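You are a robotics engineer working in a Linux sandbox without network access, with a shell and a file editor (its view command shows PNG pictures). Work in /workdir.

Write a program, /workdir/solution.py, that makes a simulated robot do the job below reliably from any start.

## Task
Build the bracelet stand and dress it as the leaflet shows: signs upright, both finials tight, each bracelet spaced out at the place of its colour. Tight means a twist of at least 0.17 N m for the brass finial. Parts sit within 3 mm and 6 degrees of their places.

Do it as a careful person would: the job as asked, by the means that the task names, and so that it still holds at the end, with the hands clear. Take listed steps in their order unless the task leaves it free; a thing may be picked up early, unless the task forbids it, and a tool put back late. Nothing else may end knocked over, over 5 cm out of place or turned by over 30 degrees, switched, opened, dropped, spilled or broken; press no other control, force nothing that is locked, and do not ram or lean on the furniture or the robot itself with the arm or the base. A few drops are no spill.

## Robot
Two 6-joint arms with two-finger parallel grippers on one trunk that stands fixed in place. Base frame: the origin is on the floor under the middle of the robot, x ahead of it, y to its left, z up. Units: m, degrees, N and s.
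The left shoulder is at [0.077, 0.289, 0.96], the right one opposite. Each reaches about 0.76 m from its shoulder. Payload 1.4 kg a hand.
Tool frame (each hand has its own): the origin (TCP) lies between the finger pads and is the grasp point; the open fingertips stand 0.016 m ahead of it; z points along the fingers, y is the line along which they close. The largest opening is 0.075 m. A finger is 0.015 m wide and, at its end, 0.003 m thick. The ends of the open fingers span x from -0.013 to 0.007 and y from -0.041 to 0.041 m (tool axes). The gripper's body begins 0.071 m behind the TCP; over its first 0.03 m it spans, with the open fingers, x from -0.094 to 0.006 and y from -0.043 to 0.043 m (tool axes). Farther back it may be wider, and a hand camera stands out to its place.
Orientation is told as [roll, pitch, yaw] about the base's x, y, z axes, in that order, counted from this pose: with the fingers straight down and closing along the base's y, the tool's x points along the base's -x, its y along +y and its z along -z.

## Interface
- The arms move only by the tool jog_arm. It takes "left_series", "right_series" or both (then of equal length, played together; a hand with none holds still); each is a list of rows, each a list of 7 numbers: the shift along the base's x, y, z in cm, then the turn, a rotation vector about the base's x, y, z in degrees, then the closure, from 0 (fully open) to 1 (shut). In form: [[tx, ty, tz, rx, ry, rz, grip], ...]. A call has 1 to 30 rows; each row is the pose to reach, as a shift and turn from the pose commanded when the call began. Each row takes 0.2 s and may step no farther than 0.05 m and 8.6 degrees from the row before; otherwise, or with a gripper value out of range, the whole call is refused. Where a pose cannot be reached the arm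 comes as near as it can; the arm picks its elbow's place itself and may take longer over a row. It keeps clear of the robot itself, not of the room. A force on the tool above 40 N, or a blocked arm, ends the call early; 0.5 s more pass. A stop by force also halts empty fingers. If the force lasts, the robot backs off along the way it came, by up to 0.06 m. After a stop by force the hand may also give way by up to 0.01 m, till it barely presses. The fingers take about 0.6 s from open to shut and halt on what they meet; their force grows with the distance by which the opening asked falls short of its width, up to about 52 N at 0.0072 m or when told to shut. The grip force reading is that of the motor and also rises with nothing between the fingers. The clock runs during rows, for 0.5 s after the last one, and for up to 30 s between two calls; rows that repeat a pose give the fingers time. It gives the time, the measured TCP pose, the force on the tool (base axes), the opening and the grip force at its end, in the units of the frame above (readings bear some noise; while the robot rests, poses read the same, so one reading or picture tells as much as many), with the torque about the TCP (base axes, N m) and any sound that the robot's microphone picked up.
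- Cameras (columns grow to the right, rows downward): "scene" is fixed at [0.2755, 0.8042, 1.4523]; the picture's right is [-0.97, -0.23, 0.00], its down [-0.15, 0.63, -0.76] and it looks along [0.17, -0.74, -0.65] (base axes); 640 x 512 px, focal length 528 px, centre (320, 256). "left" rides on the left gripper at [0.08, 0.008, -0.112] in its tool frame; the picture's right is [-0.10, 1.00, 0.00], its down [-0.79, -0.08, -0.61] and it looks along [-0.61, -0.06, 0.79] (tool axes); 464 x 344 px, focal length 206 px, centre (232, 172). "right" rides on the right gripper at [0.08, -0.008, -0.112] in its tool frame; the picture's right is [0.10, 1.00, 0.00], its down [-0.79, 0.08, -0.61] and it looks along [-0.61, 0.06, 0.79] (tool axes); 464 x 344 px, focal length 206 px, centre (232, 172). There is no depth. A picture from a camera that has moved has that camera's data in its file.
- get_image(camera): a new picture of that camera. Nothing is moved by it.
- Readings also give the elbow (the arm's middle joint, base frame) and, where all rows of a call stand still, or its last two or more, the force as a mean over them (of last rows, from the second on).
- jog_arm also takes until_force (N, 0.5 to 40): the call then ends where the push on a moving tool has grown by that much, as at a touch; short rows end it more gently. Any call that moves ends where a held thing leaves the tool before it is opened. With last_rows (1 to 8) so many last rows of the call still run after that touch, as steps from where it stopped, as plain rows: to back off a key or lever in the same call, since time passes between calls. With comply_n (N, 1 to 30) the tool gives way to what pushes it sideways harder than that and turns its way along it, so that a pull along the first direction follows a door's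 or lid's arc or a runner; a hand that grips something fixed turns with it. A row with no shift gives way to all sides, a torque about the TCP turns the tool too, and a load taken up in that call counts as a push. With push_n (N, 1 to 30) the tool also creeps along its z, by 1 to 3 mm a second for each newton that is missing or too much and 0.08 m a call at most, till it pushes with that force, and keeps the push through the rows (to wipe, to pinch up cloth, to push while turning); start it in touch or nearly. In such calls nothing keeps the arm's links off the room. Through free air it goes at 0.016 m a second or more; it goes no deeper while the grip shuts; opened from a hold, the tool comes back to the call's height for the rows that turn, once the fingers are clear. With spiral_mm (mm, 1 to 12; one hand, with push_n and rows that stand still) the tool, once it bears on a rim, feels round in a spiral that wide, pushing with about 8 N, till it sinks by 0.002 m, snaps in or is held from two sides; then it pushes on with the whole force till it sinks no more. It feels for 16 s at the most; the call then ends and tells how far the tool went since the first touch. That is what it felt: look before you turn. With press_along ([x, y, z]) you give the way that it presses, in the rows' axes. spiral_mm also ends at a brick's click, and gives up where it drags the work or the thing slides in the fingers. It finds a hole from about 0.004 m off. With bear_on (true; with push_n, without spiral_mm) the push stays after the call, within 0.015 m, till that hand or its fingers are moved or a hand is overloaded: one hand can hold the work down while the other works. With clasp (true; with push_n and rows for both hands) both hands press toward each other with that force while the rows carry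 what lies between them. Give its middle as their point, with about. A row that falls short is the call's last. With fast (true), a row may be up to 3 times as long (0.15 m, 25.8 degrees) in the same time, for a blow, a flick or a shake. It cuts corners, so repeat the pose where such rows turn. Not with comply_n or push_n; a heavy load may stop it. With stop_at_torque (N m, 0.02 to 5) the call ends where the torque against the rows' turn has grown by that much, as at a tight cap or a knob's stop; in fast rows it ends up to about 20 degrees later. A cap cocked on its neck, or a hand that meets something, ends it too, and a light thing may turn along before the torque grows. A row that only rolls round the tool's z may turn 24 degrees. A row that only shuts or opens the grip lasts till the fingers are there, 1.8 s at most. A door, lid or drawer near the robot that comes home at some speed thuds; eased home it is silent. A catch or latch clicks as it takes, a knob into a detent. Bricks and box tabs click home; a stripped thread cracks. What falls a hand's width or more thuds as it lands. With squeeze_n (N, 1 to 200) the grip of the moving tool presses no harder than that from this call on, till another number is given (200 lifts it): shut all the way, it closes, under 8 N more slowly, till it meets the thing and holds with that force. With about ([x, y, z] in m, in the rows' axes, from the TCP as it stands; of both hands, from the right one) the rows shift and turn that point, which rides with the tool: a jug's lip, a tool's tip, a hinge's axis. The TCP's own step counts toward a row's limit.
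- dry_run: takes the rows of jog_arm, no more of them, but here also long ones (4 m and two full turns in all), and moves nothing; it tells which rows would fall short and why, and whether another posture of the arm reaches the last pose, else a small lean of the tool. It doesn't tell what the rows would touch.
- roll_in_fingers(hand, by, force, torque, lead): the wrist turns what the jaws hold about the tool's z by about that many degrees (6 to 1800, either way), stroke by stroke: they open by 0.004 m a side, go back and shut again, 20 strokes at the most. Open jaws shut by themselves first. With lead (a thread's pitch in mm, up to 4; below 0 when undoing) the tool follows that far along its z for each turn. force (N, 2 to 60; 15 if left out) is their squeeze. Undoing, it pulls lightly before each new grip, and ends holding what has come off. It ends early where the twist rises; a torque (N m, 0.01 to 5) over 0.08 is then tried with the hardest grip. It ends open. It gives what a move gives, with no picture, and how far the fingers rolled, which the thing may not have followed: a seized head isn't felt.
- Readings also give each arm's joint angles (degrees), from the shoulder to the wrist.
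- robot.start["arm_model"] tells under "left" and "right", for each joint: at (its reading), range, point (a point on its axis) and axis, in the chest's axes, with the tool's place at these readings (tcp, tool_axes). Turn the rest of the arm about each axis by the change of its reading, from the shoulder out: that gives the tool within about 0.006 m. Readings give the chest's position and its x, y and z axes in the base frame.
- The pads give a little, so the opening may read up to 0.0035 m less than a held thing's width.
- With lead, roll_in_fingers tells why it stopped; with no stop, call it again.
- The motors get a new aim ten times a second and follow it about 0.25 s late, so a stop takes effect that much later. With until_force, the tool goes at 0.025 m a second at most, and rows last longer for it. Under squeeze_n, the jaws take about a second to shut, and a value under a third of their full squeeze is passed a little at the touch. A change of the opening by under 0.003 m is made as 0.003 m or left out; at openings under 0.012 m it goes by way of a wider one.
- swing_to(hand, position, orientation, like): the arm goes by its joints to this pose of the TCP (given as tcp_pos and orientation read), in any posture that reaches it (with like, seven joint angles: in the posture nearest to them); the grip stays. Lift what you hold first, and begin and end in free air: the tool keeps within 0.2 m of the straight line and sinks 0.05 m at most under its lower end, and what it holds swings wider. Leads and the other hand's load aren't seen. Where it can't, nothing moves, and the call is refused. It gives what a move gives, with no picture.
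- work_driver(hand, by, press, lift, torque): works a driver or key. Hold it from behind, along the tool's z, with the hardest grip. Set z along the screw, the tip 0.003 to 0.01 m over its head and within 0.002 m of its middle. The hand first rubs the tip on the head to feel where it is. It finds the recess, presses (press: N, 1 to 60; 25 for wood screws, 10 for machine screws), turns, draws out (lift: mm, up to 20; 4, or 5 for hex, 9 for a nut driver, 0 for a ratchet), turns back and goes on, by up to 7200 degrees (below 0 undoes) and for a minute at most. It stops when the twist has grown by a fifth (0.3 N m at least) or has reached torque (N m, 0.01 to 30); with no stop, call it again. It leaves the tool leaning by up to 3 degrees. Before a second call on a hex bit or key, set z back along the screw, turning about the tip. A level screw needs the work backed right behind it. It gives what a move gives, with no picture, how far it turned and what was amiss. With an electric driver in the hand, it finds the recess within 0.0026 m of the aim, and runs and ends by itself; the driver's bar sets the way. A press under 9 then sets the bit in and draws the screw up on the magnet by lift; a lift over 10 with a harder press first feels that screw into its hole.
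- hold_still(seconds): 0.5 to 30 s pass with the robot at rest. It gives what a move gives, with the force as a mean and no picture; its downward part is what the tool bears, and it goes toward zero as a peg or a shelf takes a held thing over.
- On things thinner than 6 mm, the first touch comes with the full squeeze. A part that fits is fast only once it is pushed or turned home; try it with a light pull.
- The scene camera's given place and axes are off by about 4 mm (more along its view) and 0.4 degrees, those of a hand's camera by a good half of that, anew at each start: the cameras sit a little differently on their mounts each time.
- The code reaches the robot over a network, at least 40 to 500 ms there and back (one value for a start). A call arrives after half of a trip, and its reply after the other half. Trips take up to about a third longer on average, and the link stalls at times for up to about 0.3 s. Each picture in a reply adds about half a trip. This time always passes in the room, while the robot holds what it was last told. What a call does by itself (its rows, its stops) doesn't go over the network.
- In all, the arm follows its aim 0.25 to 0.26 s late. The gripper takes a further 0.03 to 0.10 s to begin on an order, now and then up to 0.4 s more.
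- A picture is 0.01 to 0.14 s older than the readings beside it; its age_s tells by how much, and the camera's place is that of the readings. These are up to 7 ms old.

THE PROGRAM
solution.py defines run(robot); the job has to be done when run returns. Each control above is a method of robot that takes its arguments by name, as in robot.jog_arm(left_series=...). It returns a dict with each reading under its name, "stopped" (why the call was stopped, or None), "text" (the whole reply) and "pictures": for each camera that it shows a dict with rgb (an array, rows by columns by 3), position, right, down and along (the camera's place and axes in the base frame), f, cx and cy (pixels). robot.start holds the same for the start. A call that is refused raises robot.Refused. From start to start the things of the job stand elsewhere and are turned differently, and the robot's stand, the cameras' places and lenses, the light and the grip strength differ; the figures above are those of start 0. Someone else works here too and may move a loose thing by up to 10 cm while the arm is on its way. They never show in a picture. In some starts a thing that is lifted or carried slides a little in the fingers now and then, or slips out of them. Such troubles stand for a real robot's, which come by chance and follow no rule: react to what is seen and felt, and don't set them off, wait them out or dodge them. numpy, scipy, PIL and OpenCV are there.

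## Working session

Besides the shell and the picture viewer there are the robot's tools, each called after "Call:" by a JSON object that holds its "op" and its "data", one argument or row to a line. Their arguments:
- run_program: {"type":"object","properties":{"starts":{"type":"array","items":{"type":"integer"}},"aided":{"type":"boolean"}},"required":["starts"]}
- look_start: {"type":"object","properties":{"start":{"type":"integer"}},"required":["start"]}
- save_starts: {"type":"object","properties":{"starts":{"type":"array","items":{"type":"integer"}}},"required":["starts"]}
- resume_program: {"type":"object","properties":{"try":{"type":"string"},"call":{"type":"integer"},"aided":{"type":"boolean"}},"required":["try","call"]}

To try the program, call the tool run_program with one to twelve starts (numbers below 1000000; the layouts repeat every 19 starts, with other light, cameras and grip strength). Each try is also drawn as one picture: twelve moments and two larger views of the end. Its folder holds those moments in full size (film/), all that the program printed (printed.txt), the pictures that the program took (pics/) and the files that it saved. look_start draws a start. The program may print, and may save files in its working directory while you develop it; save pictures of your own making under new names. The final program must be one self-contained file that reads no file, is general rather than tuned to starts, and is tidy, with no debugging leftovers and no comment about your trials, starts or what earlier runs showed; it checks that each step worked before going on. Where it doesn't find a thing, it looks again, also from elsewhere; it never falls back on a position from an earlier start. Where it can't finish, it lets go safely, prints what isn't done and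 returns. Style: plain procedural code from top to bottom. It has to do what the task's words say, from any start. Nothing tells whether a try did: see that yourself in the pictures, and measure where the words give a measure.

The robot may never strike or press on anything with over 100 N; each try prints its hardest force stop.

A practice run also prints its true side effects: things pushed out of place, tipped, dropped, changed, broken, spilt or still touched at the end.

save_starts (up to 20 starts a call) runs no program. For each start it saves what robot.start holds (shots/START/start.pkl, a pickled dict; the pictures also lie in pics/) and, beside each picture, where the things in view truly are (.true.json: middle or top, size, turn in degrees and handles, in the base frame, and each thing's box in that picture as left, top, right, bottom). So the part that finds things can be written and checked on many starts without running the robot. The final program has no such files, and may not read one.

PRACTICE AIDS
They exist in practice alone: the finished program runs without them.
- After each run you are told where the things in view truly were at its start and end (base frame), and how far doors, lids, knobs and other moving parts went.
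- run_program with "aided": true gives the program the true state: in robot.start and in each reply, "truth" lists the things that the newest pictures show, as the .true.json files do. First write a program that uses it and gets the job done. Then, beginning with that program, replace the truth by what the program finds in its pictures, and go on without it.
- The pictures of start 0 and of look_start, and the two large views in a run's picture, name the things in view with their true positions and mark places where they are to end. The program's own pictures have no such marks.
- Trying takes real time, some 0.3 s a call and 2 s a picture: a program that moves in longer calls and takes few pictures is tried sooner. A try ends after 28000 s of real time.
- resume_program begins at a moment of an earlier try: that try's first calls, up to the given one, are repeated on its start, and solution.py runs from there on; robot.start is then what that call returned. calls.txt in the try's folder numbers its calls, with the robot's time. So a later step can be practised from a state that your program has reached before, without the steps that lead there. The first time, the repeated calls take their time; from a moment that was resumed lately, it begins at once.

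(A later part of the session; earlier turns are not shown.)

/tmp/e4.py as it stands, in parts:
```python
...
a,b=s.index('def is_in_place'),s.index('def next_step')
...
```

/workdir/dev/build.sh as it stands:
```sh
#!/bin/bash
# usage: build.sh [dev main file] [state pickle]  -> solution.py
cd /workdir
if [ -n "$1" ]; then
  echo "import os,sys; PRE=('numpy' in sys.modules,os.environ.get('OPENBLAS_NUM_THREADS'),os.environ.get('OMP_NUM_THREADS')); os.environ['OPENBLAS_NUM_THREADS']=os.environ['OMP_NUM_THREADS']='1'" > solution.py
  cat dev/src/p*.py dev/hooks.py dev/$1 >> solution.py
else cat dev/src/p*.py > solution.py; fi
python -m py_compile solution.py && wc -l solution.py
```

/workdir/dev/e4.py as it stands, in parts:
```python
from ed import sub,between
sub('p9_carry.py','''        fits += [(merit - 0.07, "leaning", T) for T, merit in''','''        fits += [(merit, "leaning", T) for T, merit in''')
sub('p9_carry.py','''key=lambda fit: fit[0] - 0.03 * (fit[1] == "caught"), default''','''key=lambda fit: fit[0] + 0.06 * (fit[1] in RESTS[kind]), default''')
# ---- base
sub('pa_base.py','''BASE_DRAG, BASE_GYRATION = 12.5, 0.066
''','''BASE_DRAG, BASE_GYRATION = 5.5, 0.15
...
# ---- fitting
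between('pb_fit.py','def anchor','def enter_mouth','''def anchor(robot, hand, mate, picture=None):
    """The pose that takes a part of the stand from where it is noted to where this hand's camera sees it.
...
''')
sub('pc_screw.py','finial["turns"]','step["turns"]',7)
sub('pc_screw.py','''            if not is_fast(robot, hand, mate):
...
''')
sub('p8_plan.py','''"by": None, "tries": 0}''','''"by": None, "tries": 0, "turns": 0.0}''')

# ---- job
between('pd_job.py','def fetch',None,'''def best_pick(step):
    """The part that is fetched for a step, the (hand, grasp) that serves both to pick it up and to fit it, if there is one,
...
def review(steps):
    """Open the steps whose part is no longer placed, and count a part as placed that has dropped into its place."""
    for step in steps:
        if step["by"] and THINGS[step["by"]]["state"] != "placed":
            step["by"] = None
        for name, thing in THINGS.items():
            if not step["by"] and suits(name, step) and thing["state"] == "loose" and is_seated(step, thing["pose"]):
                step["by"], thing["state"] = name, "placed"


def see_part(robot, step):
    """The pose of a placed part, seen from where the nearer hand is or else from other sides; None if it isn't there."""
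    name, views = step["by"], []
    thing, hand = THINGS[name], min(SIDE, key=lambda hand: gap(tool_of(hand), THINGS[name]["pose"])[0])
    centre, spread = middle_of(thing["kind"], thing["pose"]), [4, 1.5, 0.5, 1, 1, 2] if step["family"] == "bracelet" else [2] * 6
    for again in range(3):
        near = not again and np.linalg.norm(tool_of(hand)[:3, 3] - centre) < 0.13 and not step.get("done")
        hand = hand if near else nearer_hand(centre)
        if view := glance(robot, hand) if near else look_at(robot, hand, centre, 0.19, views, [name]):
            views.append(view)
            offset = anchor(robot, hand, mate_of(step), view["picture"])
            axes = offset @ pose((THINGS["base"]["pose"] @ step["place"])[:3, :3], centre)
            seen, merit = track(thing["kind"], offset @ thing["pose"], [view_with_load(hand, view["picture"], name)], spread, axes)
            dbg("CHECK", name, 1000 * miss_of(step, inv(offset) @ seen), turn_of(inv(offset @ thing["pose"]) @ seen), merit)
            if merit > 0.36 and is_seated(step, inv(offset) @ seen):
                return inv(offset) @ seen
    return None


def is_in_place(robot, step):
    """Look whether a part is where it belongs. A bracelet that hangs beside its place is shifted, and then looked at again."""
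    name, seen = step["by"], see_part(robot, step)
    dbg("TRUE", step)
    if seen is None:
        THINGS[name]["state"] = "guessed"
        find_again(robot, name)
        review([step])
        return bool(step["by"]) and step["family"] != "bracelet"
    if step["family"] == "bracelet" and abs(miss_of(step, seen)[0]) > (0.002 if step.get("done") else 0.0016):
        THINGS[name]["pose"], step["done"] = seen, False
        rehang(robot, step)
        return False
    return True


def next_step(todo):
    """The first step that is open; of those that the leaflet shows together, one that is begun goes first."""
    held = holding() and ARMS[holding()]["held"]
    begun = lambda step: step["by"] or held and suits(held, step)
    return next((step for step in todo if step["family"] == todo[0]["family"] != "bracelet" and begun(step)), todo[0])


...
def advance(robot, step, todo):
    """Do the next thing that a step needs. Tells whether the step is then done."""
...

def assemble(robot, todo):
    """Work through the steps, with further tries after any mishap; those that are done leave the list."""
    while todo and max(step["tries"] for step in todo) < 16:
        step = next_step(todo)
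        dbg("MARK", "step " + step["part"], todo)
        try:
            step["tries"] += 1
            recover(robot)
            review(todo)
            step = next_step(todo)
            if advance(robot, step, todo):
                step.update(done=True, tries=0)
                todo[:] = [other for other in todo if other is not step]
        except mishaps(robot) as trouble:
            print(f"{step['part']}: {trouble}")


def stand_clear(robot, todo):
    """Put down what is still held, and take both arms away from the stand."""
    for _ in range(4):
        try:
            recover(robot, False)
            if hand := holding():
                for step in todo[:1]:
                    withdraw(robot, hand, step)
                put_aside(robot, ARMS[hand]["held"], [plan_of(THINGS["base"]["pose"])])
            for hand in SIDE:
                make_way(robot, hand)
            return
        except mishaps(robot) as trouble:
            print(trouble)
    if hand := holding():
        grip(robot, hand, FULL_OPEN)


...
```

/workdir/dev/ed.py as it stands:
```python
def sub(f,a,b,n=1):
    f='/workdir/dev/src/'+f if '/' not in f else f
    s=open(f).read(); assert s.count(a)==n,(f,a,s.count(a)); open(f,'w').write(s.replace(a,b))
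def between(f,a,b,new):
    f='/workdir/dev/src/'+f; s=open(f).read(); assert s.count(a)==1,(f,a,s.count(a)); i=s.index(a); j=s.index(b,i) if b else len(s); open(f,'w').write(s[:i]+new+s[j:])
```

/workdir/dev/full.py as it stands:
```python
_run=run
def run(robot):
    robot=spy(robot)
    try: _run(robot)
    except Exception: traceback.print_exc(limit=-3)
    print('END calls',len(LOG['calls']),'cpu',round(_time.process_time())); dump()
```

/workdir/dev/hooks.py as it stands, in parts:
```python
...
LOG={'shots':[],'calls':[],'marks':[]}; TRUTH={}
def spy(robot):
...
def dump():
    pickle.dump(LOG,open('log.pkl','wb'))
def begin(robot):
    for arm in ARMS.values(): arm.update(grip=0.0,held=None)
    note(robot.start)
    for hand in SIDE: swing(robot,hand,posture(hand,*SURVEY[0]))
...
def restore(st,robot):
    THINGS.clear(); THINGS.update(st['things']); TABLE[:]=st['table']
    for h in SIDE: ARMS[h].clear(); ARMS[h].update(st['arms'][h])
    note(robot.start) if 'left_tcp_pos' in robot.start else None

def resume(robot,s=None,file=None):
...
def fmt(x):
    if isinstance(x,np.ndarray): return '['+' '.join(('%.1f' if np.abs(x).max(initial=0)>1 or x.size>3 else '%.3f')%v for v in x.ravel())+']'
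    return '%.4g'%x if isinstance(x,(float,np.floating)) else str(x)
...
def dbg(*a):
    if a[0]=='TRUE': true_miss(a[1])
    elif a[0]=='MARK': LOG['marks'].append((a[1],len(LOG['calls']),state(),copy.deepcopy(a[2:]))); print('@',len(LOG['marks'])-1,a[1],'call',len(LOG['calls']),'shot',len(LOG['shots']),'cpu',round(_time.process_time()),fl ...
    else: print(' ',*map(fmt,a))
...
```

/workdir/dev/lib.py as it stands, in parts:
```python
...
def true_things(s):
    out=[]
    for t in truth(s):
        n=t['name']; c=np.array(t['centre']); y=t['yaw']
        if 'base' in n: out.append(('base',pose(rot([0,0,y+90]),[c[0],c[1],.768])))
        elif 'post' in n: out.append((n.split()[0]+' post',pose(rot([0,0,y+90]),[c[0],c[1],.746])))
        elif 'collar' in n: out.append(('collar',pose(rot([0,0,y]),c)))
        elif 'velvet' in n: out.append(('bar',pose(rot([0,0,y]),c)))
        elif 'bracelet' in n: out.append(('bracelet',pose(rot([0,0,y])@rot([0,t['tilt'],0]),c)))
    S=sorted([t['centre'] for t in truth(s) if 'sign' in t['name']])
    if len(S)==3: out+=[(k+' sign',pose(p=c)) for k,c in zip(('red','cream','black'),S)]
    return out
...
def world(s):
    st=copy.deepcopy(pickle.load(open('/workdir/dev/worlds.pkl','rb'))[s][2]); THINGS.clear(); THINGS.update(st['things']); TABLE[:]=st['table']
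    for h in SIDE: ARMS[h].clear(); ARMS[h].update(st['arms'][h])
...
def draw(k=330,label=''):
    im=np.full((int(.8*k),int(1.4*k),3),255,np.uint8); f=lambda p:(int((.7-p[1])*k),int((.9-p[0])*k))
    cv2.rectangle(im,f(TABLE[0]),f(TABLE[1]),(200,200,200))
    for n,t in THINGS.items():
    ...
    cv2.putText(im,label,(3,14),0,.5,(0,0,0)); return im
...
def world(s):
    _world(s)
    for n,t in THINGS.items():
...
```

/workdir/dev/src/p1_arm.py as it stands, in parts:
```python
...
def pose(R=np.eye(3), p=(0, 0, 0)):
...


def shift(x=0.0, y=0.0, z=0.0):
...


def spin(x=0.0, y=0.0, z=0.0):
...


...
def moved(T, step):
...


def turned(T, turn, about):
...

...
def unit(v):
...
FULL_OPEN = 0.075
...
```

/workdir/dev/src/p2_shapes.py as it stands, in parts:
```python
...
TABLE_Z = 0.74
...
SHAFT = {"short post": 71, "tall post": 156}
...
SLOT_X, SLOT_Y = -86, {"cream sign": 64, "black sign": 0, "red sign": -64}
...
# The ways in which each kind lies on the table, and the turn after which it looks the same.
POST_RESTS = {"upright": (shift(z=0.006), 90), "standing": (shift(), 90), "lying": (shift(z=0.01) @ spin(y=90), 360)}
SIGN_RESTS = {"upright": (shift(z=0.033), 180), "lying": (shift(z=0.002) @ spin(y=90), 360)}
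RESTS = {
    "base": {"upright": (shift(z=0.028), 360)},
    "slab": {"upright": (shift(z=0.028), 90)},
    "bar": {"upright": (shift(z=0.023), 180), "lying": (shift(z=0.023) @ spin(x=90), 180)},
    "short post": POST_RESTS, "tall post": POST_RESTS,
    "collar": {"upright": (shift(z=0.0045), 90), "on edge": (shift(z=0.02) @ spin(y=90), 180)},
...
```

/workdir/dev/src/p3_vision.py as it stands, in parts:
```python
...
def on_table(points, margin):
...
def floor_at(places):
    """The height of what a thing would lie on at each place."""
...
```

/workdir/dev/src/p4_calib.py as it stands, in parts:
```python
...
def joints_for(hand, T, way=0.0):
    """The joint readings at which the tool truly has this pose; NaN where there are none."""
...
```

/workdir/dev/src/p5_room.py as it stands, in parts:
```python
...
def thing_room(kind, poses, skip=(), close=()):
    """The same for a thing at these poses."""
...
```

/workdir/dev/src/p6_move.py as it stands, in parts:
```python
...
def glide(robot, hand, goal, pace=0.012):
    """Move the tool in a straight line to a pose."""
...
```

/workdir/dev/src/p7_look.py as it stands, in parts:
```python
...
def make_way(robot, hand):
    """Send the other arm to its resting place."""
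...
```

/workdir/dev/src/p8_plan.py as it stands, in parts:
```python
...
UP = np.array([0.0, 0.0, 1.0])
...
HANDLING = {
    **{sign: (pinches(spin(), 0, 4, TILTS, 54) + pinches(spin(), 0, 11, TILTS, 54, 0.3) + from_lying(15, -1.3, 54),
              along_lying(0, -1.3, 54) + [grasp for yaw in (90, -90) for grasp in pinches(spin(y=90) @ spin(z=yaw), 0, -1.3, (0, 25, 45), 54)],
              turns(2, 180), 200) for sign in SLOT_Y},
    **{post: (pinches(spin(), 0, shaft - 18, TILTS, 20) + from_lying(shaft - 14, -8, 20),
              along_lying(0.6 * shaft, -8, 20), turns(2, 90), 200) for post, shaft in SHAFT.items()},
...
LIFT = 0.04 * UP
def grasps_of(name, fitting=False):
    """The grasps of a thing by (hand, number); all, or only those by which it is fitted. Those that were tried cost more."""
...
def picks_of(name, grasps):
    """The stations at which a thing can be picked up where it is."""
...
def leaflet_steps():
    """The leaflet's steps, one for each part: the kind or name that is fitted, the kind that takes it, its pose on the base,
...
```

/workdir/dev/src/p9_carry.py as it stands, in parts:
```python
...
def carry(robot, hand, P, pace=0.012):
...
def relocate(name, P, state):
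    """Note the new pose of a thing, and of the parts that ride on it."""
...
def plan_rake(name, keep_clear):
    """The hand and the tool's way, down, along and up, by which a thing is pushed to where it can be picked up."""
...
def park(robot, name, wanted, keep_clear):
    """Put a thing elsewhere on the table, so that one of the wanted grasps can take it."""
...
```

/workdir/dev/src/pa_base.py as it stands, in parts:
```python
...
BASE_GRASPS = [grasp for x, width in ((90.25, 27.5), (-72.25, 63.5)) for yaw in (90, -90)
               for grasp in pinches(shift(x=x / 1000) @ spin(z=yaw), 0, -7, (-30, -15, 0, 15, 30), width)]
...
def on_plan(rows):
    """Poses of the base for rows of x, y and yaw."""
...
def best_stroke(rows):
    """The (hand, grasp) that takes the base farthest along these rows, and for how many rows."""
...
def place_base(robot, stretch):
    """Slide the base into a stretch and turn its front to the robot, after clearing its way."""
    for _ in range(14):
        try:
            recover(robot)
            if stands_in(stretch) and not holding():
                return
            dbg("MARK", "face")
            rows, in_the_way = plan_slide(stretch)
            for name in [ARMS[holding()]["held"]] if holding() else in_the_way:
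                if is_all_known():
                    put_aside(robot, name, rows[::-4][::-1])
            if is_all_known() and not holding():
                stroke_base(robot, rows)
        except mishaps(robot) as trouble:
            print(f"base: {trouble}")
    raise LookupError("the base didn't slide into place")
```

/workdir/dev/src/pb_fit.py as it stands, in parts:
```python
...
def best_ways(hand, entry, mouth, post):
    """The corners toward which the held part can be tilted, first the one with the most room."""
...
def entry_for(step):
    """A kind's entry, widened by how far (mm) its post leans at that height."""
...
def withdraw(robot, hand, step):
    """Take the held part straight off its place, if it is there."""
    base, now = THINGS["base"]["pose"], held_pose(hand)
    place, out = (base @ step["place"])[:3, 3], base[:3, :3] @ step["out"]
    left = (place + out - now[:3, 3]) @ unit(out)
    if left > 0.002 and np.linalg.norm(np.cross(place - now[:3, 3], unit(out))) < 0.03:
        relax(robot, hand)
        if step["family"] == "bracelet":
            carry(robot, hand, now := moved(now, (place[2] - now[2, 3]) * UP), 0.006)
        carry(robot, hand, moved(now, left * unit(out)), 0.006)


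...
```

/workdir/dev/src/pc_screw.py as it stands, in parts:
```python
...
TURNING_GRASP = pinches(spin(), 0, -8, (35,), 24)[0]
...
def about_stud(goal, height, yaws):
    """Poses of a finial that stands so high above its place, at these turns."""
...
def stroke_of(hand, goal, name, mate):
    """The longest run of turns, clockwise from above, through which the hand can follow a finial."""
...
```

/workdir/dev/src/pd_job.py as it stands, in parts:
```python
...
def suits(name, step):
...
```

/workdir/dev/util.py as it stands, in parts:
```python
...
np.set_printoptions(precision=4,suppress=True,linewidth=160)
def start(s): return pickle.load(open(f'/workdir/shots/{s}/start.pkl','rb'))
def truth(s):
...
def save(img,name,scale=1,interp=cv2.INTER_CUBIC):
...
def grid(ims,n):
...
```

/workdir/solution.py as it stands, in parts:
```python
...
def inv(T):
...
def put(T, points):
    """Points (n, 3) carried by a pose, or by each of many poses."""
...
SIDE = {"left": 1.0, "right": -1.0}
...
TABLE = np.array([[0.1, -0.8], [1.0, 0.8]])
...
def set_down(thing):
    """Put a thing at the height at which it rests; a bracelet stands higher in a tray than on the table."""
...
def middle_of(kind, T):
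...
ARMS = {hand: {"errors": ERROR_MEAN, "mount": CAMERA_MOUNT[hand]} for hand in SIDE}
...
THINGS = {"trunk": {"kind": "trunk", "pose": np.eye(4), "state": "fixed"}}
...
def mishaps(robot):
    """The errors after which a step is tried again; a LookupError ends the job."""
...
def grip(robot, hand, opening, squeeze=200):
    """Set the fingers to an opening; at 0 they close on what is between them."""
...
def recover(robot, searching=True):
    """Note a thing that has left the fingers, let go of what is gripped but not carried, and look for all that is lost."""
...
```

```bash
cd /workdir/dev; python - <<'E'
s=open('e4.py').read()
i=s.index("sub('pc_screw.py','finial[\"turns\"]','step[\"turns\"]',7)")
open('e4b.py','w').write('from ed import sub,between\n'+s[i:].replace("'step[\"turns\"]',7)","'step[\"turns\"]',8)"))
E
python e4b.py; cat > e5.py <<'E'
from ed import sub,between
between('pd_job.py','def assemble','def stand_clear','''def assemble(robot, todo):
    """Work through the steps, with further tries after any mishap; those that are done leave the list."""
    tries = 0
    while todo and (tries := tries + 1) <= 16:
        dbg("MARK", "step " + todo[0]["part"], todo)
        try:
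            recover(robot)
            review(todo)
            if advance(robot, step := next_step(todo), todo):
                step["done"], tries = True, 0
                todo[:] = [other for other in todo if other is not step]
        except mishaps(robot) as trouble:
            print(f"{todo[0]['part']}: {trouble}")


''')
sub('p8_plan.py','"by": None, "tries": 0, "turns": 0.0}','"by": None, "done": False, "turns": 0.0}')
sub('pd_job.py','step.get("done")','step["done"]',2)
sub('pb_fit.py','if left > 0.002 and np','if 0.002 < left < np.linalg.norm(out) + 0.03 and np')
sub('pa_base.py','for _ in range(14):','for _ in range(20):')
sub('pd_job.py','''            step["by"] = None
        for name''','''            step["by"] = None
        if not step["by"] and not any(suits(name, step) for name in THINGS):
            for thing in THINGS.values():
                thing.pop("misfit", None)
        for name''')
E
python e5.py; cat src/pc_screw.py | sed -n 56,100p; python - <<'E'
import re
s=open('/workdir/dev/hooks.py').read()
s=s.replace("    elif a[0]=='MARK'","    elif a[0]=='FOUND': true_found(a[1])\n    elif a[0]=='MARK'")
s=s.replace("    for h in SIDE: ARMS[h].clear(); ARMS[h].update(st['arms'][h])\n","    for h in SIDE: ARMS[h].clear(); ARMS[h].update(st['arms'][h])\n    for t in THINGS.values(): t.setdefault('tried',[]); t.setdefault('missed',[])\n")
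s+='''
def true_found(name):
    t=THINGS[name]; m=middle_of(t['kind'],t['pose']); key={'bar':'velvet'}.get(t['kind'],t['kind'].split()[-1]); B=TRUTH.get('base')
    W=THINGS['base']['pose']@inv(B) if B is not None and name!='base' else np.eye(4)
    c=[(put(W,[x['centre']])[0]-m,x) for x in TRUTH.get('now') or [] if key in x['name']]
    o='  FOUND %s %s %s axes x %s z %s'%(name,t['rest'],fmt(m),fmt(t['pose'][:3,0]),fmt(t['pose'][:3,2]))
    if c: d,x=min(c,key=lambda e:np.linalg.norm(e[0])); o+=' TRUE off %s yaw %s tilt %s'%(fmt(d*1000),x['yaw'],x['tilt'])
    print(o,flush=True)
def skip_look(robot):
    """state after look_round for starts 0-18, recognised by the arms' first readings"""
    ids=pickle.load(open('/workdir/dev/ids.pkl','rb')); me=np.r_[robot.start['left_tcp_pos'],robot.start['right_tcp_pos']]
    s=min(ids,key=lambda s:np.abs(ids[s]-me).max()); assert np.abs(ids[s]-me).max()<.002
    begin(robot); now={h:{k:ARMS[h][k] for k in('q','way','width','aim','grip','held','twist')} for h in SIDE}
    st=copy.deepcopy(pickle.load(open('/workdir/dev/worlds.pkl','rb'))[s][2]); THINGS.clear(); THINGS.update(st['things']); TABLE[:]=st['table']
    for h in SIDE: ARMS[h].update(st['arms'][h]); ARMS[h].update(now[h])
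    for t in THINGS.values():
        t.update(tried=[],missed=[])
        if t['kind'] in HANDLING: set_down(t)
    return s
def inject(chance,seed,most=1):
    """drop what is carried, now and then"""
    global travel
    plain,rng,count=travel,np.random.default_rng(seed),{}
    def travel(robot,hand,goal):
        global follow
        name=ARMS[hand]['held']
        if not name or np.abs(goal-ARMS[hand]['q']).max()<10 or count.get(name,0)>=most or rng.random()>chance: return plain(robot,hand,goal)
        count[name]=count.get(name,0)+1; real=follow
        follow=lambda robot,hand,postures: real(robot,hand,postures[:max(2,int(len(postures)*rng.uniform(.1,.95)))])
        try: plain(robot,hand,goal)
        finally: follow=real
        grip(robot,hand,ARMS[hand]['width']+.01); grip(robot,hand,0.); raise RuntimeError('INJECTED drop of '+name)
'''
open('/workdir/dev/hooks.py','w').write(s)
import pickle,glob,numpy as np
ids={}
for s in range(19):
    d=pickle.load(open(f'/workdir/shots/{s}/start.pkl','rb')); ids[s]=np.r_[d['left_tcp_pos'],d['right_tcp_pos']]
print(min(np.abs(ids[a]-ids[b]).max() for a in ids for b in ids if a<b)); pickle.dump(ids,open('/workdir/dev/ids.pkl','wb'))
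E
./build.sh full.py; python -m pyflakes ../solution.py 2>/dev/null | head
```

```text
def tighten(robot, step, mate):
    """Screw a finial down, stroke by stroke, till it has twice resisted with more than the twist that is asked for."""
    finial, P = THINGS[step["by"]], THINGS["base"]["pose"] @ step["place"]
    hand, yaws = max([(hand, stroke_of(hand, P, step["by"], mate)) for hand in SIDE], key=lambda stroke: len(stroke[1]))
    if len(yaws) < 8:
        raise RuntimeError("no room to turn it")
    arm, stops, resisted = ARMS[hand], np.linspace(yaws[0], yaws[-1], len(yaws) // 12 + 2), 0
    dbg("tighten", hand, stops)
    make_way(robot, hand)
    grip(robot, hand, 0.04)
    travel(robot, hand, joints_for(hand, about_stud(P, 0.045, stops)[0] @ TURNING_GRASP[0]))
    goal, arm["hold"] = anchor(robot, hand, mate) @ P, inv(TURNING_GRASP[0])
    carry(robot, hand, about_stud(goal, THREAD_LENGTH, stops)[0], 0.006)
    while resisted < 2:
        turn_on_stud(robot, hand, goal, step["turns"], stops[0])
        grip(robot, hand, 0.0, 45)
        if abs(arm["width"] - 0.024) > 0.004:
            finial["state"] = "guessed"
            grip(robot, hand, 0.04)
            glide(robot, hand, moved(tool_of(hand), LIFT))
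            raise RuntimeError("it isn't between the fingers")
        if step["turns"] > 13:
            step["turns"] = 6.0
            if not is_fast(robot, hand, mate):
                finial.update(state="held", misfit=step["post"])
                arm["held"], arm["grasp"] = step["by"], TURNING_GRASP
                glide(robot, hand, moved(tool_of(hand), LIFT / 2))
            raise RuntimeError("it doesn't get tight")
        for start, stop in zip(stops, stops[1:]) if step["turns"] > 4.5 else [stops[[0, -1]]]:
            if resisted < 2:
                step["turns"] += (start - stop) / 360
                turn_on_stud(robot, hand, goal, step["turns"], stop, 1)
                resisted += step["turns"] > 5.5 and arm["twist"] > TIGHT + TWIST_FRICTION
                dbg("   turn", step["turns"], off(held_pose(hand), about_stud(goal, 0, [stop])[0]), arm["twist"])
        relax(robot, hand)
        grip(robot, hand, 0.04)
    glide(robot, hand, moved(tool_of(hand), LIFT))
0.004199999999999995
2650 solution.py
```

```bash
cd /workdir/dev; export OMP_NUM_THREADS=1 OPENBLAS_NUM_THREADS=1; cat > dry.py <<'E'
"""kinematic dry run: dry.py layouts [drop chance] [seed]"""
from lib import *
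import traceback
np.set_printoptions(precision=2,suppress=True,linewidth=200)
class R:
    class Refused(Exception): pass
OUT=[]; CH=float(sys.argv[2]) if len(sys.argv)>2 else 0; SEED=int(sys.argv[3]) if len(sys.argv)>3 else 0
def dbg(*a):
    if a[0]=='park': OUT.append('park(%s %s)'%(a[1],a[4]))
    if a[0]=='slide': OUT.append('slide(%.0f,%.0f %s)'%(a[2][0]*1000,a[2][1]*1000,a[3]))
def follow(robot,hand,postures,extra=0): ARMS[hand]['q']=postures[-1]
def relax(*a): pass
def grip(robot,hand,opening,squeeze=200):
    a=ARMS[hand]; a['grip']=float(np.clip(1-opening/FULL_OPEN,0,1)); a['width']=min(opening,FULL_OPEN)
def snap(*a): return None
def see_hold(*a): pass
def take(robot,name,key,station,out=LIFT):
    hand,(_,P,back,(G,width,_))=key[0],station; arm=ARMS[hand]; THINGS[name]['tried'].append(key)
    make_way(robot,hand); grip(robot,hand,width+.02); travel(robot,hand,joints_for(hand,moved(P@G,back))); glide(robot,hand,P@G)
    arm.update(held=name,hold=inv(G),grasp=station[3],grip=1.,width=width); THINGS[name]['state']='held'; glide(robot,hand,moved(P@G,out)); return True
def try_fit(robot,hand,P,step):
    name=ARMS[hand]['held']
    if name not in DROPPED and rng.random()<CH:
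        DROPPED.add(name); a,b=THINGS[name]['pose'][:3,3],P[:3,3]; ARMS[hand]['width']=0; AT[name]=a+(b-a)*rng.uniform(.1,1); raise RuntimeError('drop')
    if step['family']!='bracelet' and not best_ways(hand,entry_for(step),P@shift(z=step['depth']),step['post']): OUT.append('NOWAY '+step['part']); return False
    carry(robot,hand,P); return True
def tighten(robot,step,mate):
    P=THINGS['base']['pose']@step['place']; hand,yaws=max([(h,stroke_of(h,P,step['by'],mate)) for h in SIDE],key=lambda s:len(s[1]))
    if len(yaws)<8: raise RuntimeError('no room to turn it')
    OUT.append('turn%d'%(5*len(yaws))); make_way(robot,hand); grip(robot,hand,.04); travel(robot,hand,joints_for(hand,about_stud(P,.045,yaws[:1])[0]@TURNING_GRASP[0]))
def is_in_place(robot,step): OUT.append('+'+step['part'].split()[0][:4]); return True
def stroke_base(robot,rows):
    (hand,g),count=best_stroke(rows); G,width,_=BASE_GRASPS[g]; THINGS['base']['tried'].append((hand,g)); make_way(robot,hand); grip(robot,hand,width+.016)
    travel(robot,hand,joints_for(hand,moved(THINGS['base']['pose']@G,LIFT))); relocate('base',on_plan(rows[count-1]),'loose'); ARMS[hand]['q']=joints_for(hand,moved(THINGS['base']['pose']@G,LIFT))
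def rake(robot,name,keep):
    hand,tools,P=plan_rake(name,keep); OUT.append('rake(%s)'%name); make_way(robot,hand); grip(robot,hand,0); travel(robot,hand,joints_for(hand,tools[0])); ARMS[hand]['q']=joints_for(hand,tools[-1]); THINGS[name]['pose']=P
def find_again(robot,name):
    t=THINGS[name]; k=t['kind']
    if name in AT:
        c=AT.pop(name)
        for j in range(999):
            rest=rng.choice([r for r in RESTS[k] if not(r in('standing','on edge') or r=='upright' and k in list(SHAFT)+list(SLOT_Y)+['bracelet'])]); p=c+rng.normal(size=3)*(.03+j*.001); p[2]=floor_at(p[None])[0]
            T=spin(z=rng.uniform(0,360))@RESTS[k][rest][0]; T=moved(T,p-middle_of(k,T)*[1,1,0])
            if thing_room(k,T,['table',name])>-.0002 and on_table(p,.02): break
        OUT.append('[%s at %d,%d,%d %s]'%(name,*p*1000,rest))
    else:
        T=t['pose']; rest,T0=min([(r,v[0]@a) for r,v in RESTS[k].items() for a in HANDLING[k][2]],key=lambda e:-(e[1][2,:3]@T[2,:3]))
        up=put(pose(T[:3,:3]),[T0[2,:3]])[0]; ax=np.cross(up,UP); T=turned(T,unit(ax)*np.degrees(np.arcsin(np.linalg.norm(ax))),middle_of(k,T)); T=moved(T,(TABLE_Z+T0[2,3]-T[2,3])*UP); OUT.append('->'+rest)
    t['rest']=rest; relocate(name,T,'loose')
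_print=print
def print(s): OUT.append('!'+str(s)+'!')
for s in eval(sys.argv[1]):
    world(s); rng=np.random.default_rng(100*SEED+s); DROPPED,AT=set(),{}; OUT[:]=[]; t0=time.process_time(); todo=leaflet_steps()
    for h in SIDE: ARMS[h].update(way=0.,held=None)
    try: assemble(R,todo); stand_clear(R,todo)
    except Exception: OUT.append(traceback.format_exc(limit=-3))
    o=[x for i,x in enumerate(OUT) if not(i and x==OUT[i-1] and x[0]=='!')]
    _print(s,'FAIL' if todo else 'ok','%.0fs'%(time.process_time()-t0),' '.join(o).replace(' bracelet','').replace("'",''),flush=True)
E
(timeout 280 python dry.py "[14,3,6]" > /tmp/d1.txt 2>&1 &  timeout 280 python dry.py "[5,12,17]" > /tmp/d2.txt 2>&1; wait); cat /tmp/d1.txt /tmp/d2.txt
```

```text
14 FAIL 0s Traceback (most recent call last):
  File "/workdir/dev/src/p9_carry.py", line 83, in take
    grip(robot, hand, opening)
    ~~~~^^^^^^^^^^^^^^^^^^^^^^
  File "/workdir/dev/src/p6_move.py", line 108, in grip
    play(robot, hand, [ARMS[hand]["aim"]] * 3, squeeze_n=squeeze)
    ~~~~^^^^^^^^^^^^^^^^^^^^^^^^^^^^^^^^^^^^^^^^^^^^^^^^^^^^^^^^^
  File "/workdir/dev/src/p6_move.py", line 46, in play
    reply = robot.jog_arm(**{hand + "_series": series.tolist()}, **options)
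            ^^^^^^^^^^^^^
AttributeError: type object R has no attribute jog_arm

3 FAIL 4s Traceback (most recent call last):
  File "/workdir/dev/src/p9_carry.py", line 83, in take
    grip(robot, hand, opening)
    ~~~~^^^^^^^^^^^^^^^^^^^^^^
  File "/workdir/dev/src/p6_move.py", line 108, in grip
    play(robot, hand, [ARMS[hand]["aim"]] * 3, squeeze_n=squeeze)
    ~~~~^^^^^^^^^^^^^^^^^^^^^^^^^^^^^^^^^^^^^^^^^^^^^^^^^^^^^^^^^
  File "/workdir/dev/src/p6_move.py", line 46, in play
    reply = robot.jog_arm(**{hand + "_series": series.tolist()}, **options)
            ^^^^^^^^^^^^^
AttributeError: type object R has no attribute jog_arm

6 FAIL 4s Traceback (most recent call last):
  File "/workdir/dev/src/p9_carry.py", line 83, in take
    grip(robot, hand, opening)
    ~~~~^^^^^^^^^^^^^^^^^^^^^^
  File "/workdir/dev/src/p6_move.py", line 108, in grip
    play(robot, hand, [ARMS[hand]["aim"]] * 3, squeeze_n=squeeze)
    ~~~~^^^^^^^^^^^^^^^^^^^^^^^^^^^^^^^^^^^^^^^^^^^^^^^^^^^^^^^^^
  File "/workdir/dev/src/p6_move.py", line 46, in play
    reply = robot.jog_arm(**{hand + "_series": series.tolist()}, **options)
            ^^^^^^^^^^^^^
AttributeError: type object R has no attribute jog_arm

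5 FAIL 2s Traceback (most recent call last):
  File "/workdir/dev/src/pa_base.py", line 106, in stroke_base
    grip(robot, hand, width + 0.016)
    ~~~~^^^^^^^^^^^^^^^^^^^^^^^^^^^^
  File "/workdir/dev/src/p6_move.py", line 108, in grip
    play(robot, hand, [ARMS[hand]["aim"]] * 3, squeeze_n=squeeze)
    ~~~~^^^^^^^^^^^^^^^^^^^^^^^^^^^^^^^^^^^^^^^^^^^^^^^^^^^^^^^^^
  File "/workdir/dev/src/p6_move.py", line 46, in play
    reply = robot.jog_arm(**{hand + "_series": series.tolist()}, **options)
            ^^^^^^^^^^^^^
AttributeError: type object R has no attribute jog_arm

12 FAIL 4s Traceback (most recent call last):
  File "/workdir/dev/src/p9_carry.py", line 83, in take
    grip(robot, hand, opening)
    ~~~~^^^^^^^^^^^^^^^^^^^^^^
  File "/workdir/dev/src/p6_move.py", line 108, in grip
    play(robot, hand, [ARMS[hand]["aim"]] * 3, squeeze_n=squeeze)
    ~~~~^^^^^^^^^^^^^^^^^^^^^^^^^^^^^^^^^^^^^^^^^^^^^^^^^^^^^^^^^
  File "/workdir/dev/src/p6_move.py", line 46, in play
    reply = robot.jog_arm(**{hand + "_series": series.tolist()}, **options)
            ^^^^^^^^^^^^^
AttributeError: type object R has no attribute jog_arm

17 FAIL 1s Traceback (most recent call last):
  File "/workdir/dev/src/pa_base.py", line 106, in stroke_base
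    grip(robot, hand, width + 0.016)
    ~~~~^^^^^^^^^^^^^^^^^^^^^^^^^^^^
  File "/workdir/dev/src/p6_move.py", line 108, in grip
    play(robot, hand, [ARMS[hand]["aim"]] * 3, squeeze_n=squeeze)
    ~~~~^^^^^^^^^^^^^^^^^^^^^^^^^^^^^^^^^^^^^^^^^^^^^^^^^^^^^^^^^
  File "/workdir/dev/src/p6_move.py", line 46, in play
    reply = robot.jog_arm(**{hand + "_series": series.tolist()}, **options)
            ^^^^^^^^^^^^^
AttributeError: type object R has no attribute jog_arm
```

```bash
cd /workdir/dev; export OMP_NUM_THREADS=1 OPENBLAS_NUM_THREADS=1; sed -i "s|^from lib import \*|exec(open('/workdir/dev/lib.py').read())|" dry.py
(timeout 400 python dry.py "[14,3,6]" > /tmp/d1.txt 2>&1 &  timeout 400 python dry.py "[5,12,17]" > /tmp/d2.txt 2>&1; wait); cat /tmp/d1.txt /tmp/d2.txt
```

```text
14 ok 61s +blac +red +crea slide(400,-10 {}) +tall +shor +coll +coll +bar +bar turn155 +fini turn110 +fini +yell +teal +purp +oran park(white lying) +whit +red +blue +gree
3 ok 55s slide(472,60 {bar 2: 48, tray 2: 5, purple: 33}) park(bar 2 upright) park(purple lying) +blac +red +crea slide(404,60 {}) +tall +shor +coll rake(collar 2) +coll +bar +bar turn165 +fini turn125 +fini +yell +teal +purp +oran +whit +red +blue +gree
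6 ok 58s slide(500,50 {bar 2: 9, tray 2: 8}) park(bar 2 upright) slide(500,10 {rack: 0, tray 2: 8}) +blac +red +crea slide(370,50 {tray 1: 2, tray 2: 52, purple: 113}) park(purple lying) +tall +shor +coll park(collar 2 upright) +coll +bar +bar turn160 +fini turn135 +fini +yell +teal +purp +oran +whit +red +blue +gree
5 ok 50s slide(370,0 {}) +blac +red +crea +tall +shor +coll +coll +bar +bar turn155 +fini turn135 +fini +yell +teal +purp +oran +whit +red +blue +gree
12 ok 65s slide(472,10 {bar 1: 54, purple: 1}) park(bar 1 upright) +blac +red +crea slide(404,0 {purple: 65}) park(purple lying) +tall +shor rake(collar 1) +coll rake(collar 2) +coll +bar +bar turn155 +fini turn110 +fini +yell +teal +purp +oran +whit +red park(blue lying) +blue +gree
17 ok 61s slide(472,0 {}) +blac +red +crea slide(404,0 {}) +tall +shor rake(collar 1) +coll +coll +bar +bar turn155 +fini turn100 +fini +yell +teal +purp +oran +whit +red +blue +gree
```

```bash
cd /workdir/dev; export OMP_NUM_THREADS=1 OPENBLAS_NUM_THREADS=1; cat > v1.py <<'E'
from lib import *
ims=[]
for s in range(19):
    world(s); ims.append(draw(330,str(s)))
    print(s,[(n,np.round(THINGS[n]['pose'][:2,3],3).tolist(),len(picks_of(n,grasps_of(n,True)))) for n in('collar 1','collar 2')])
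save(grid(ims,4),'/tmp/o.png')
E
rm -f /tmp/o.png; python v1.py
```

```text
0 [('collar 1', [0.348, 0.08], 19), ('collar 2', [0.735, 0.278], 3)]
1 [('collar 1', [0.571, 0.304], 3), ('collar 2', [0.588, 0.147], 2)]
2 [('collar 1', [0.692, 0.233], 0), ('collar 2', [0.546, 0.465], 9)]
3 [('collar 1', [0.655, 0.272], 1), ('collar 2', [0.729, 0.61], 0)]
4 [('collar 1', [0.6, 0.448], 2), ('collar 2', [0.686, 0.288], 0)]
5 [('collar 1', [0.439, 0.437], 8), ('collar 2', [0.654, 0.452], 3)]
6 [('collar 1', [0.5, 0.642], 9), ('collar 2', [0.66, 0.467], 0)]
7 [('collar 1', [0.453, 0.14], 9), ('collar 2', [0.361, 0.446], 11)]
8 [('collar 1', [0.522, 0.561], 7), ('collar 2', [0.659, 0.248], 0)]
9 [('collar 1', [0.533, 0.321], 11), ('collar 2', [0.341, 0.216], 12)]
10 [('collar 1', [0.48, 0.111], 8), ('collar 2', [0.454, 0.443], 11)]
11 [('collar 1', [0.453, 0.308], 11), ('collar 2', [0.682, 0.247], 4)]
12 [('collar 1', [0.757, 0.316], 0), ('collar 2', [0.63, 0.509], 0)]
13 [('collar 1', [0.482, 0.31], 8), ('collar 2', [0.726, 0.493], 2)]
14 [('collar 1', [0.609, 0.366], 9), ('collar 2', [0.518, 0.124], 8)]
15 [('collar 1', [0.598, 0.198], 3), ('collar 2', [0.636, 0.422], 5)]
16 [('collar 1', [0.419, 0.257], 7), ('collar 2', [0.672, 0.387], 3)]
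17 [('collar 1', [0.669, 0.039], 0), ('collar 2', [0.552, 0.322], 1)]
18 [('collar 1', [0.67, 0.235], 1), ('collar 2', [0.705, 0.398], 3)]
```

View /tmp/o.png

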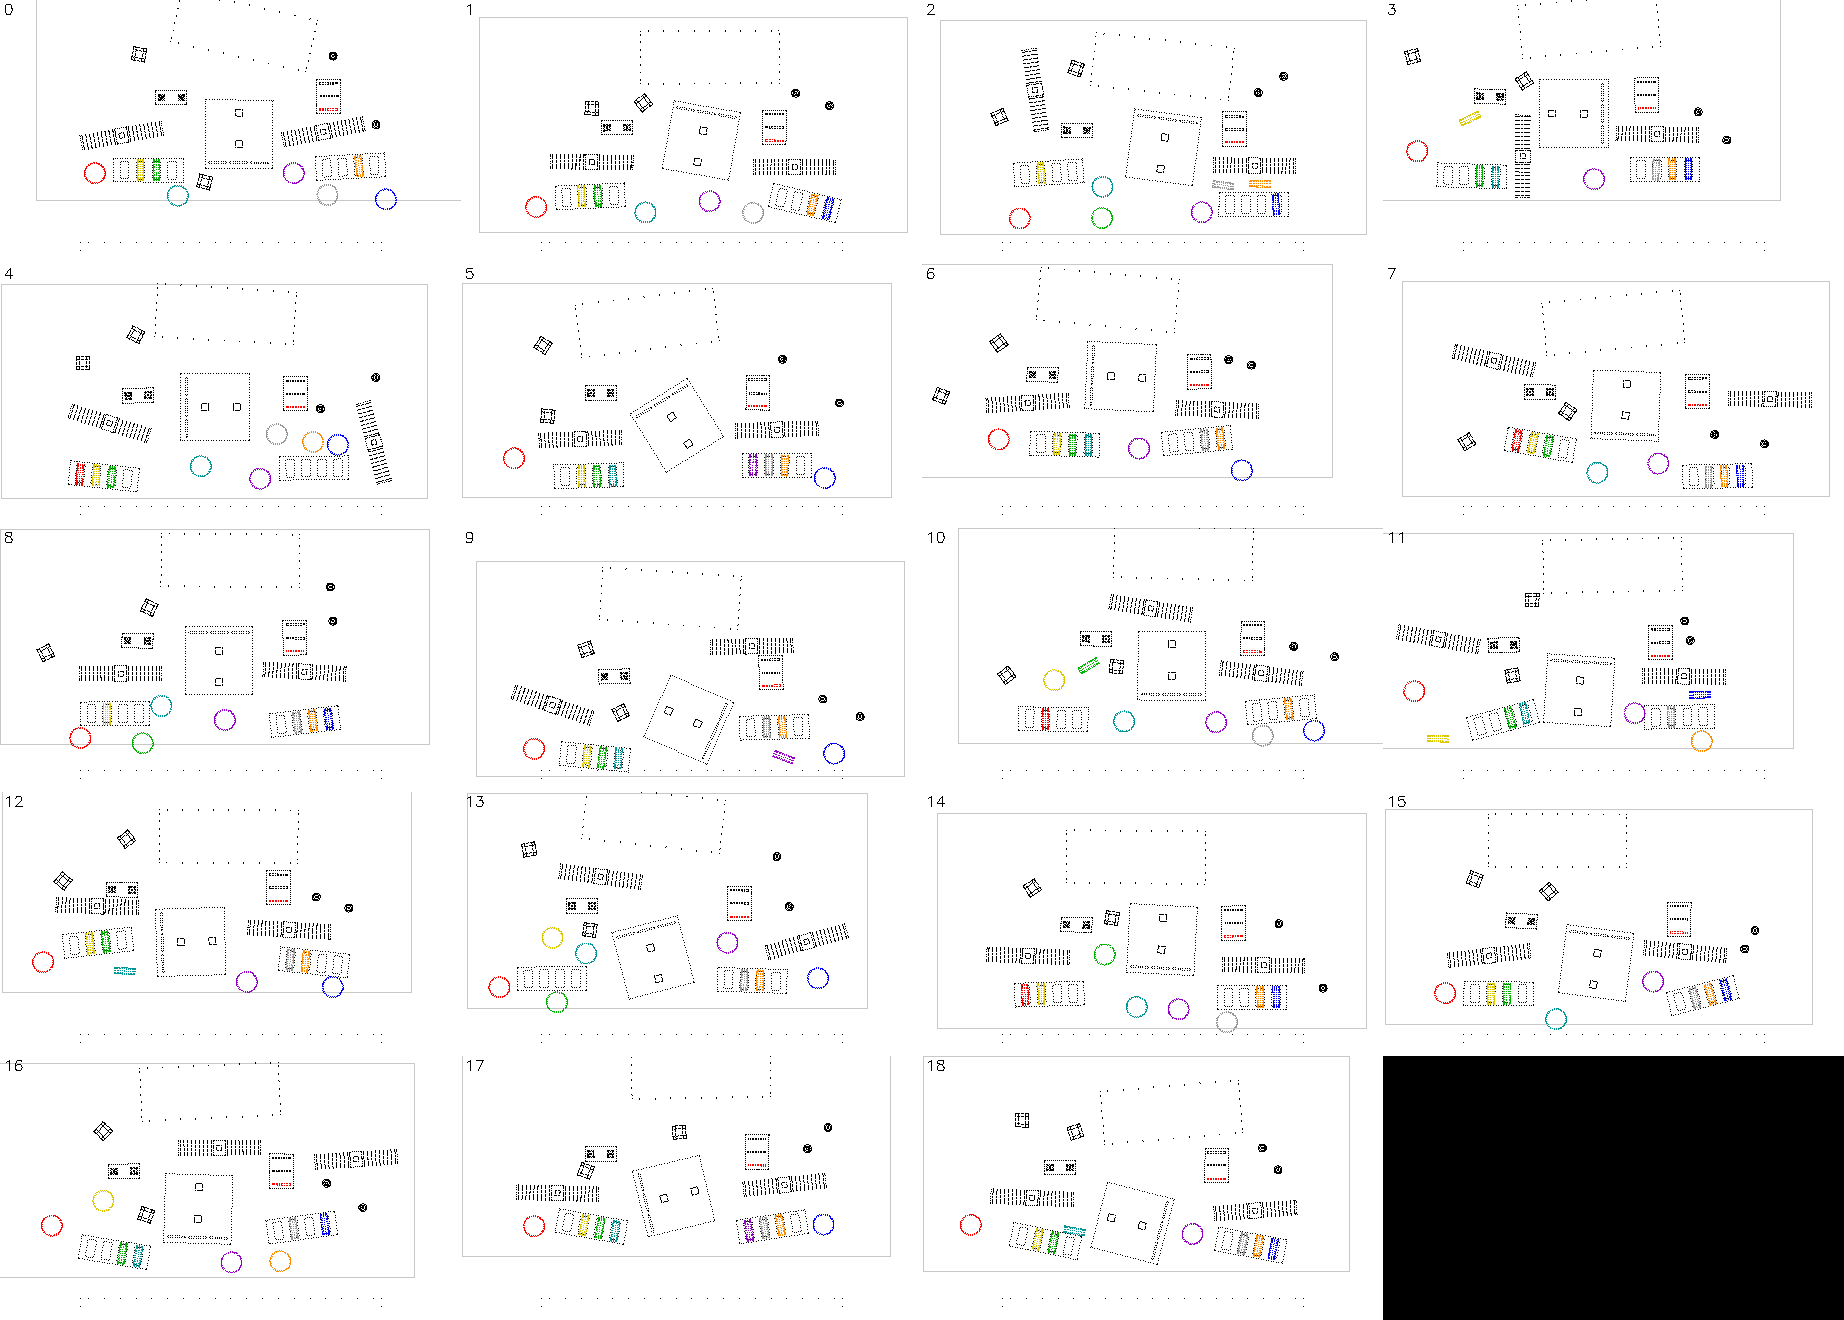

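```bash
cd /workdir/dev; export OMP_NUM_THREADS=1 OPENBLAS_NUM_THREADS=1; cat >> hooks.py <<'E'
_say=print
def print(*a,**k):
    with open('dbg.txt','a') as f: _say(*a,file=f)
    if str(a[0]).startswith(('END','Not done','The stand')): _say(*a)
E
cat > skip.py <<'E'
_run=run
def run(robot):
    global look_round
    robot=spy(robot)
    def look_round(robot):
        s=skip_look(robot)
        if CHANCE: inject(CHANCE,s+SEED)
    try: _run(robot)
    except Exception: print(traceback.format_exc(limit=-4)); print('END crash')
    print('END calls',len(LOG['calls']),'cpu',round(_time.process_time())); dump()
CHANCE,SEED=0,0
E
sed -i 's/except Exception: traceback.print_exc(limit=-3)/except Exception: print(traceback.format_exc(limit=-4)); print("END crash")/' full.py
./build.sh skip.py; rm -rf /tmp/snap; mkdir /tmp/snap
nohup python dry.py "[0,1,2,4,7,8,9,10,11,13,15,16,18]" > /tmp/d1.txt 2>&1 &
nohup bash -c 'for i in $(seq 200); do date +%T; free -m | sed -n 2p; ps -eo rss,time,cmd --sort=-rss | head -14 | cut -c1-90; sleep 60; done' > /tmp/ps.txt 2>&1 &
```

```text
2659 solution.py
```

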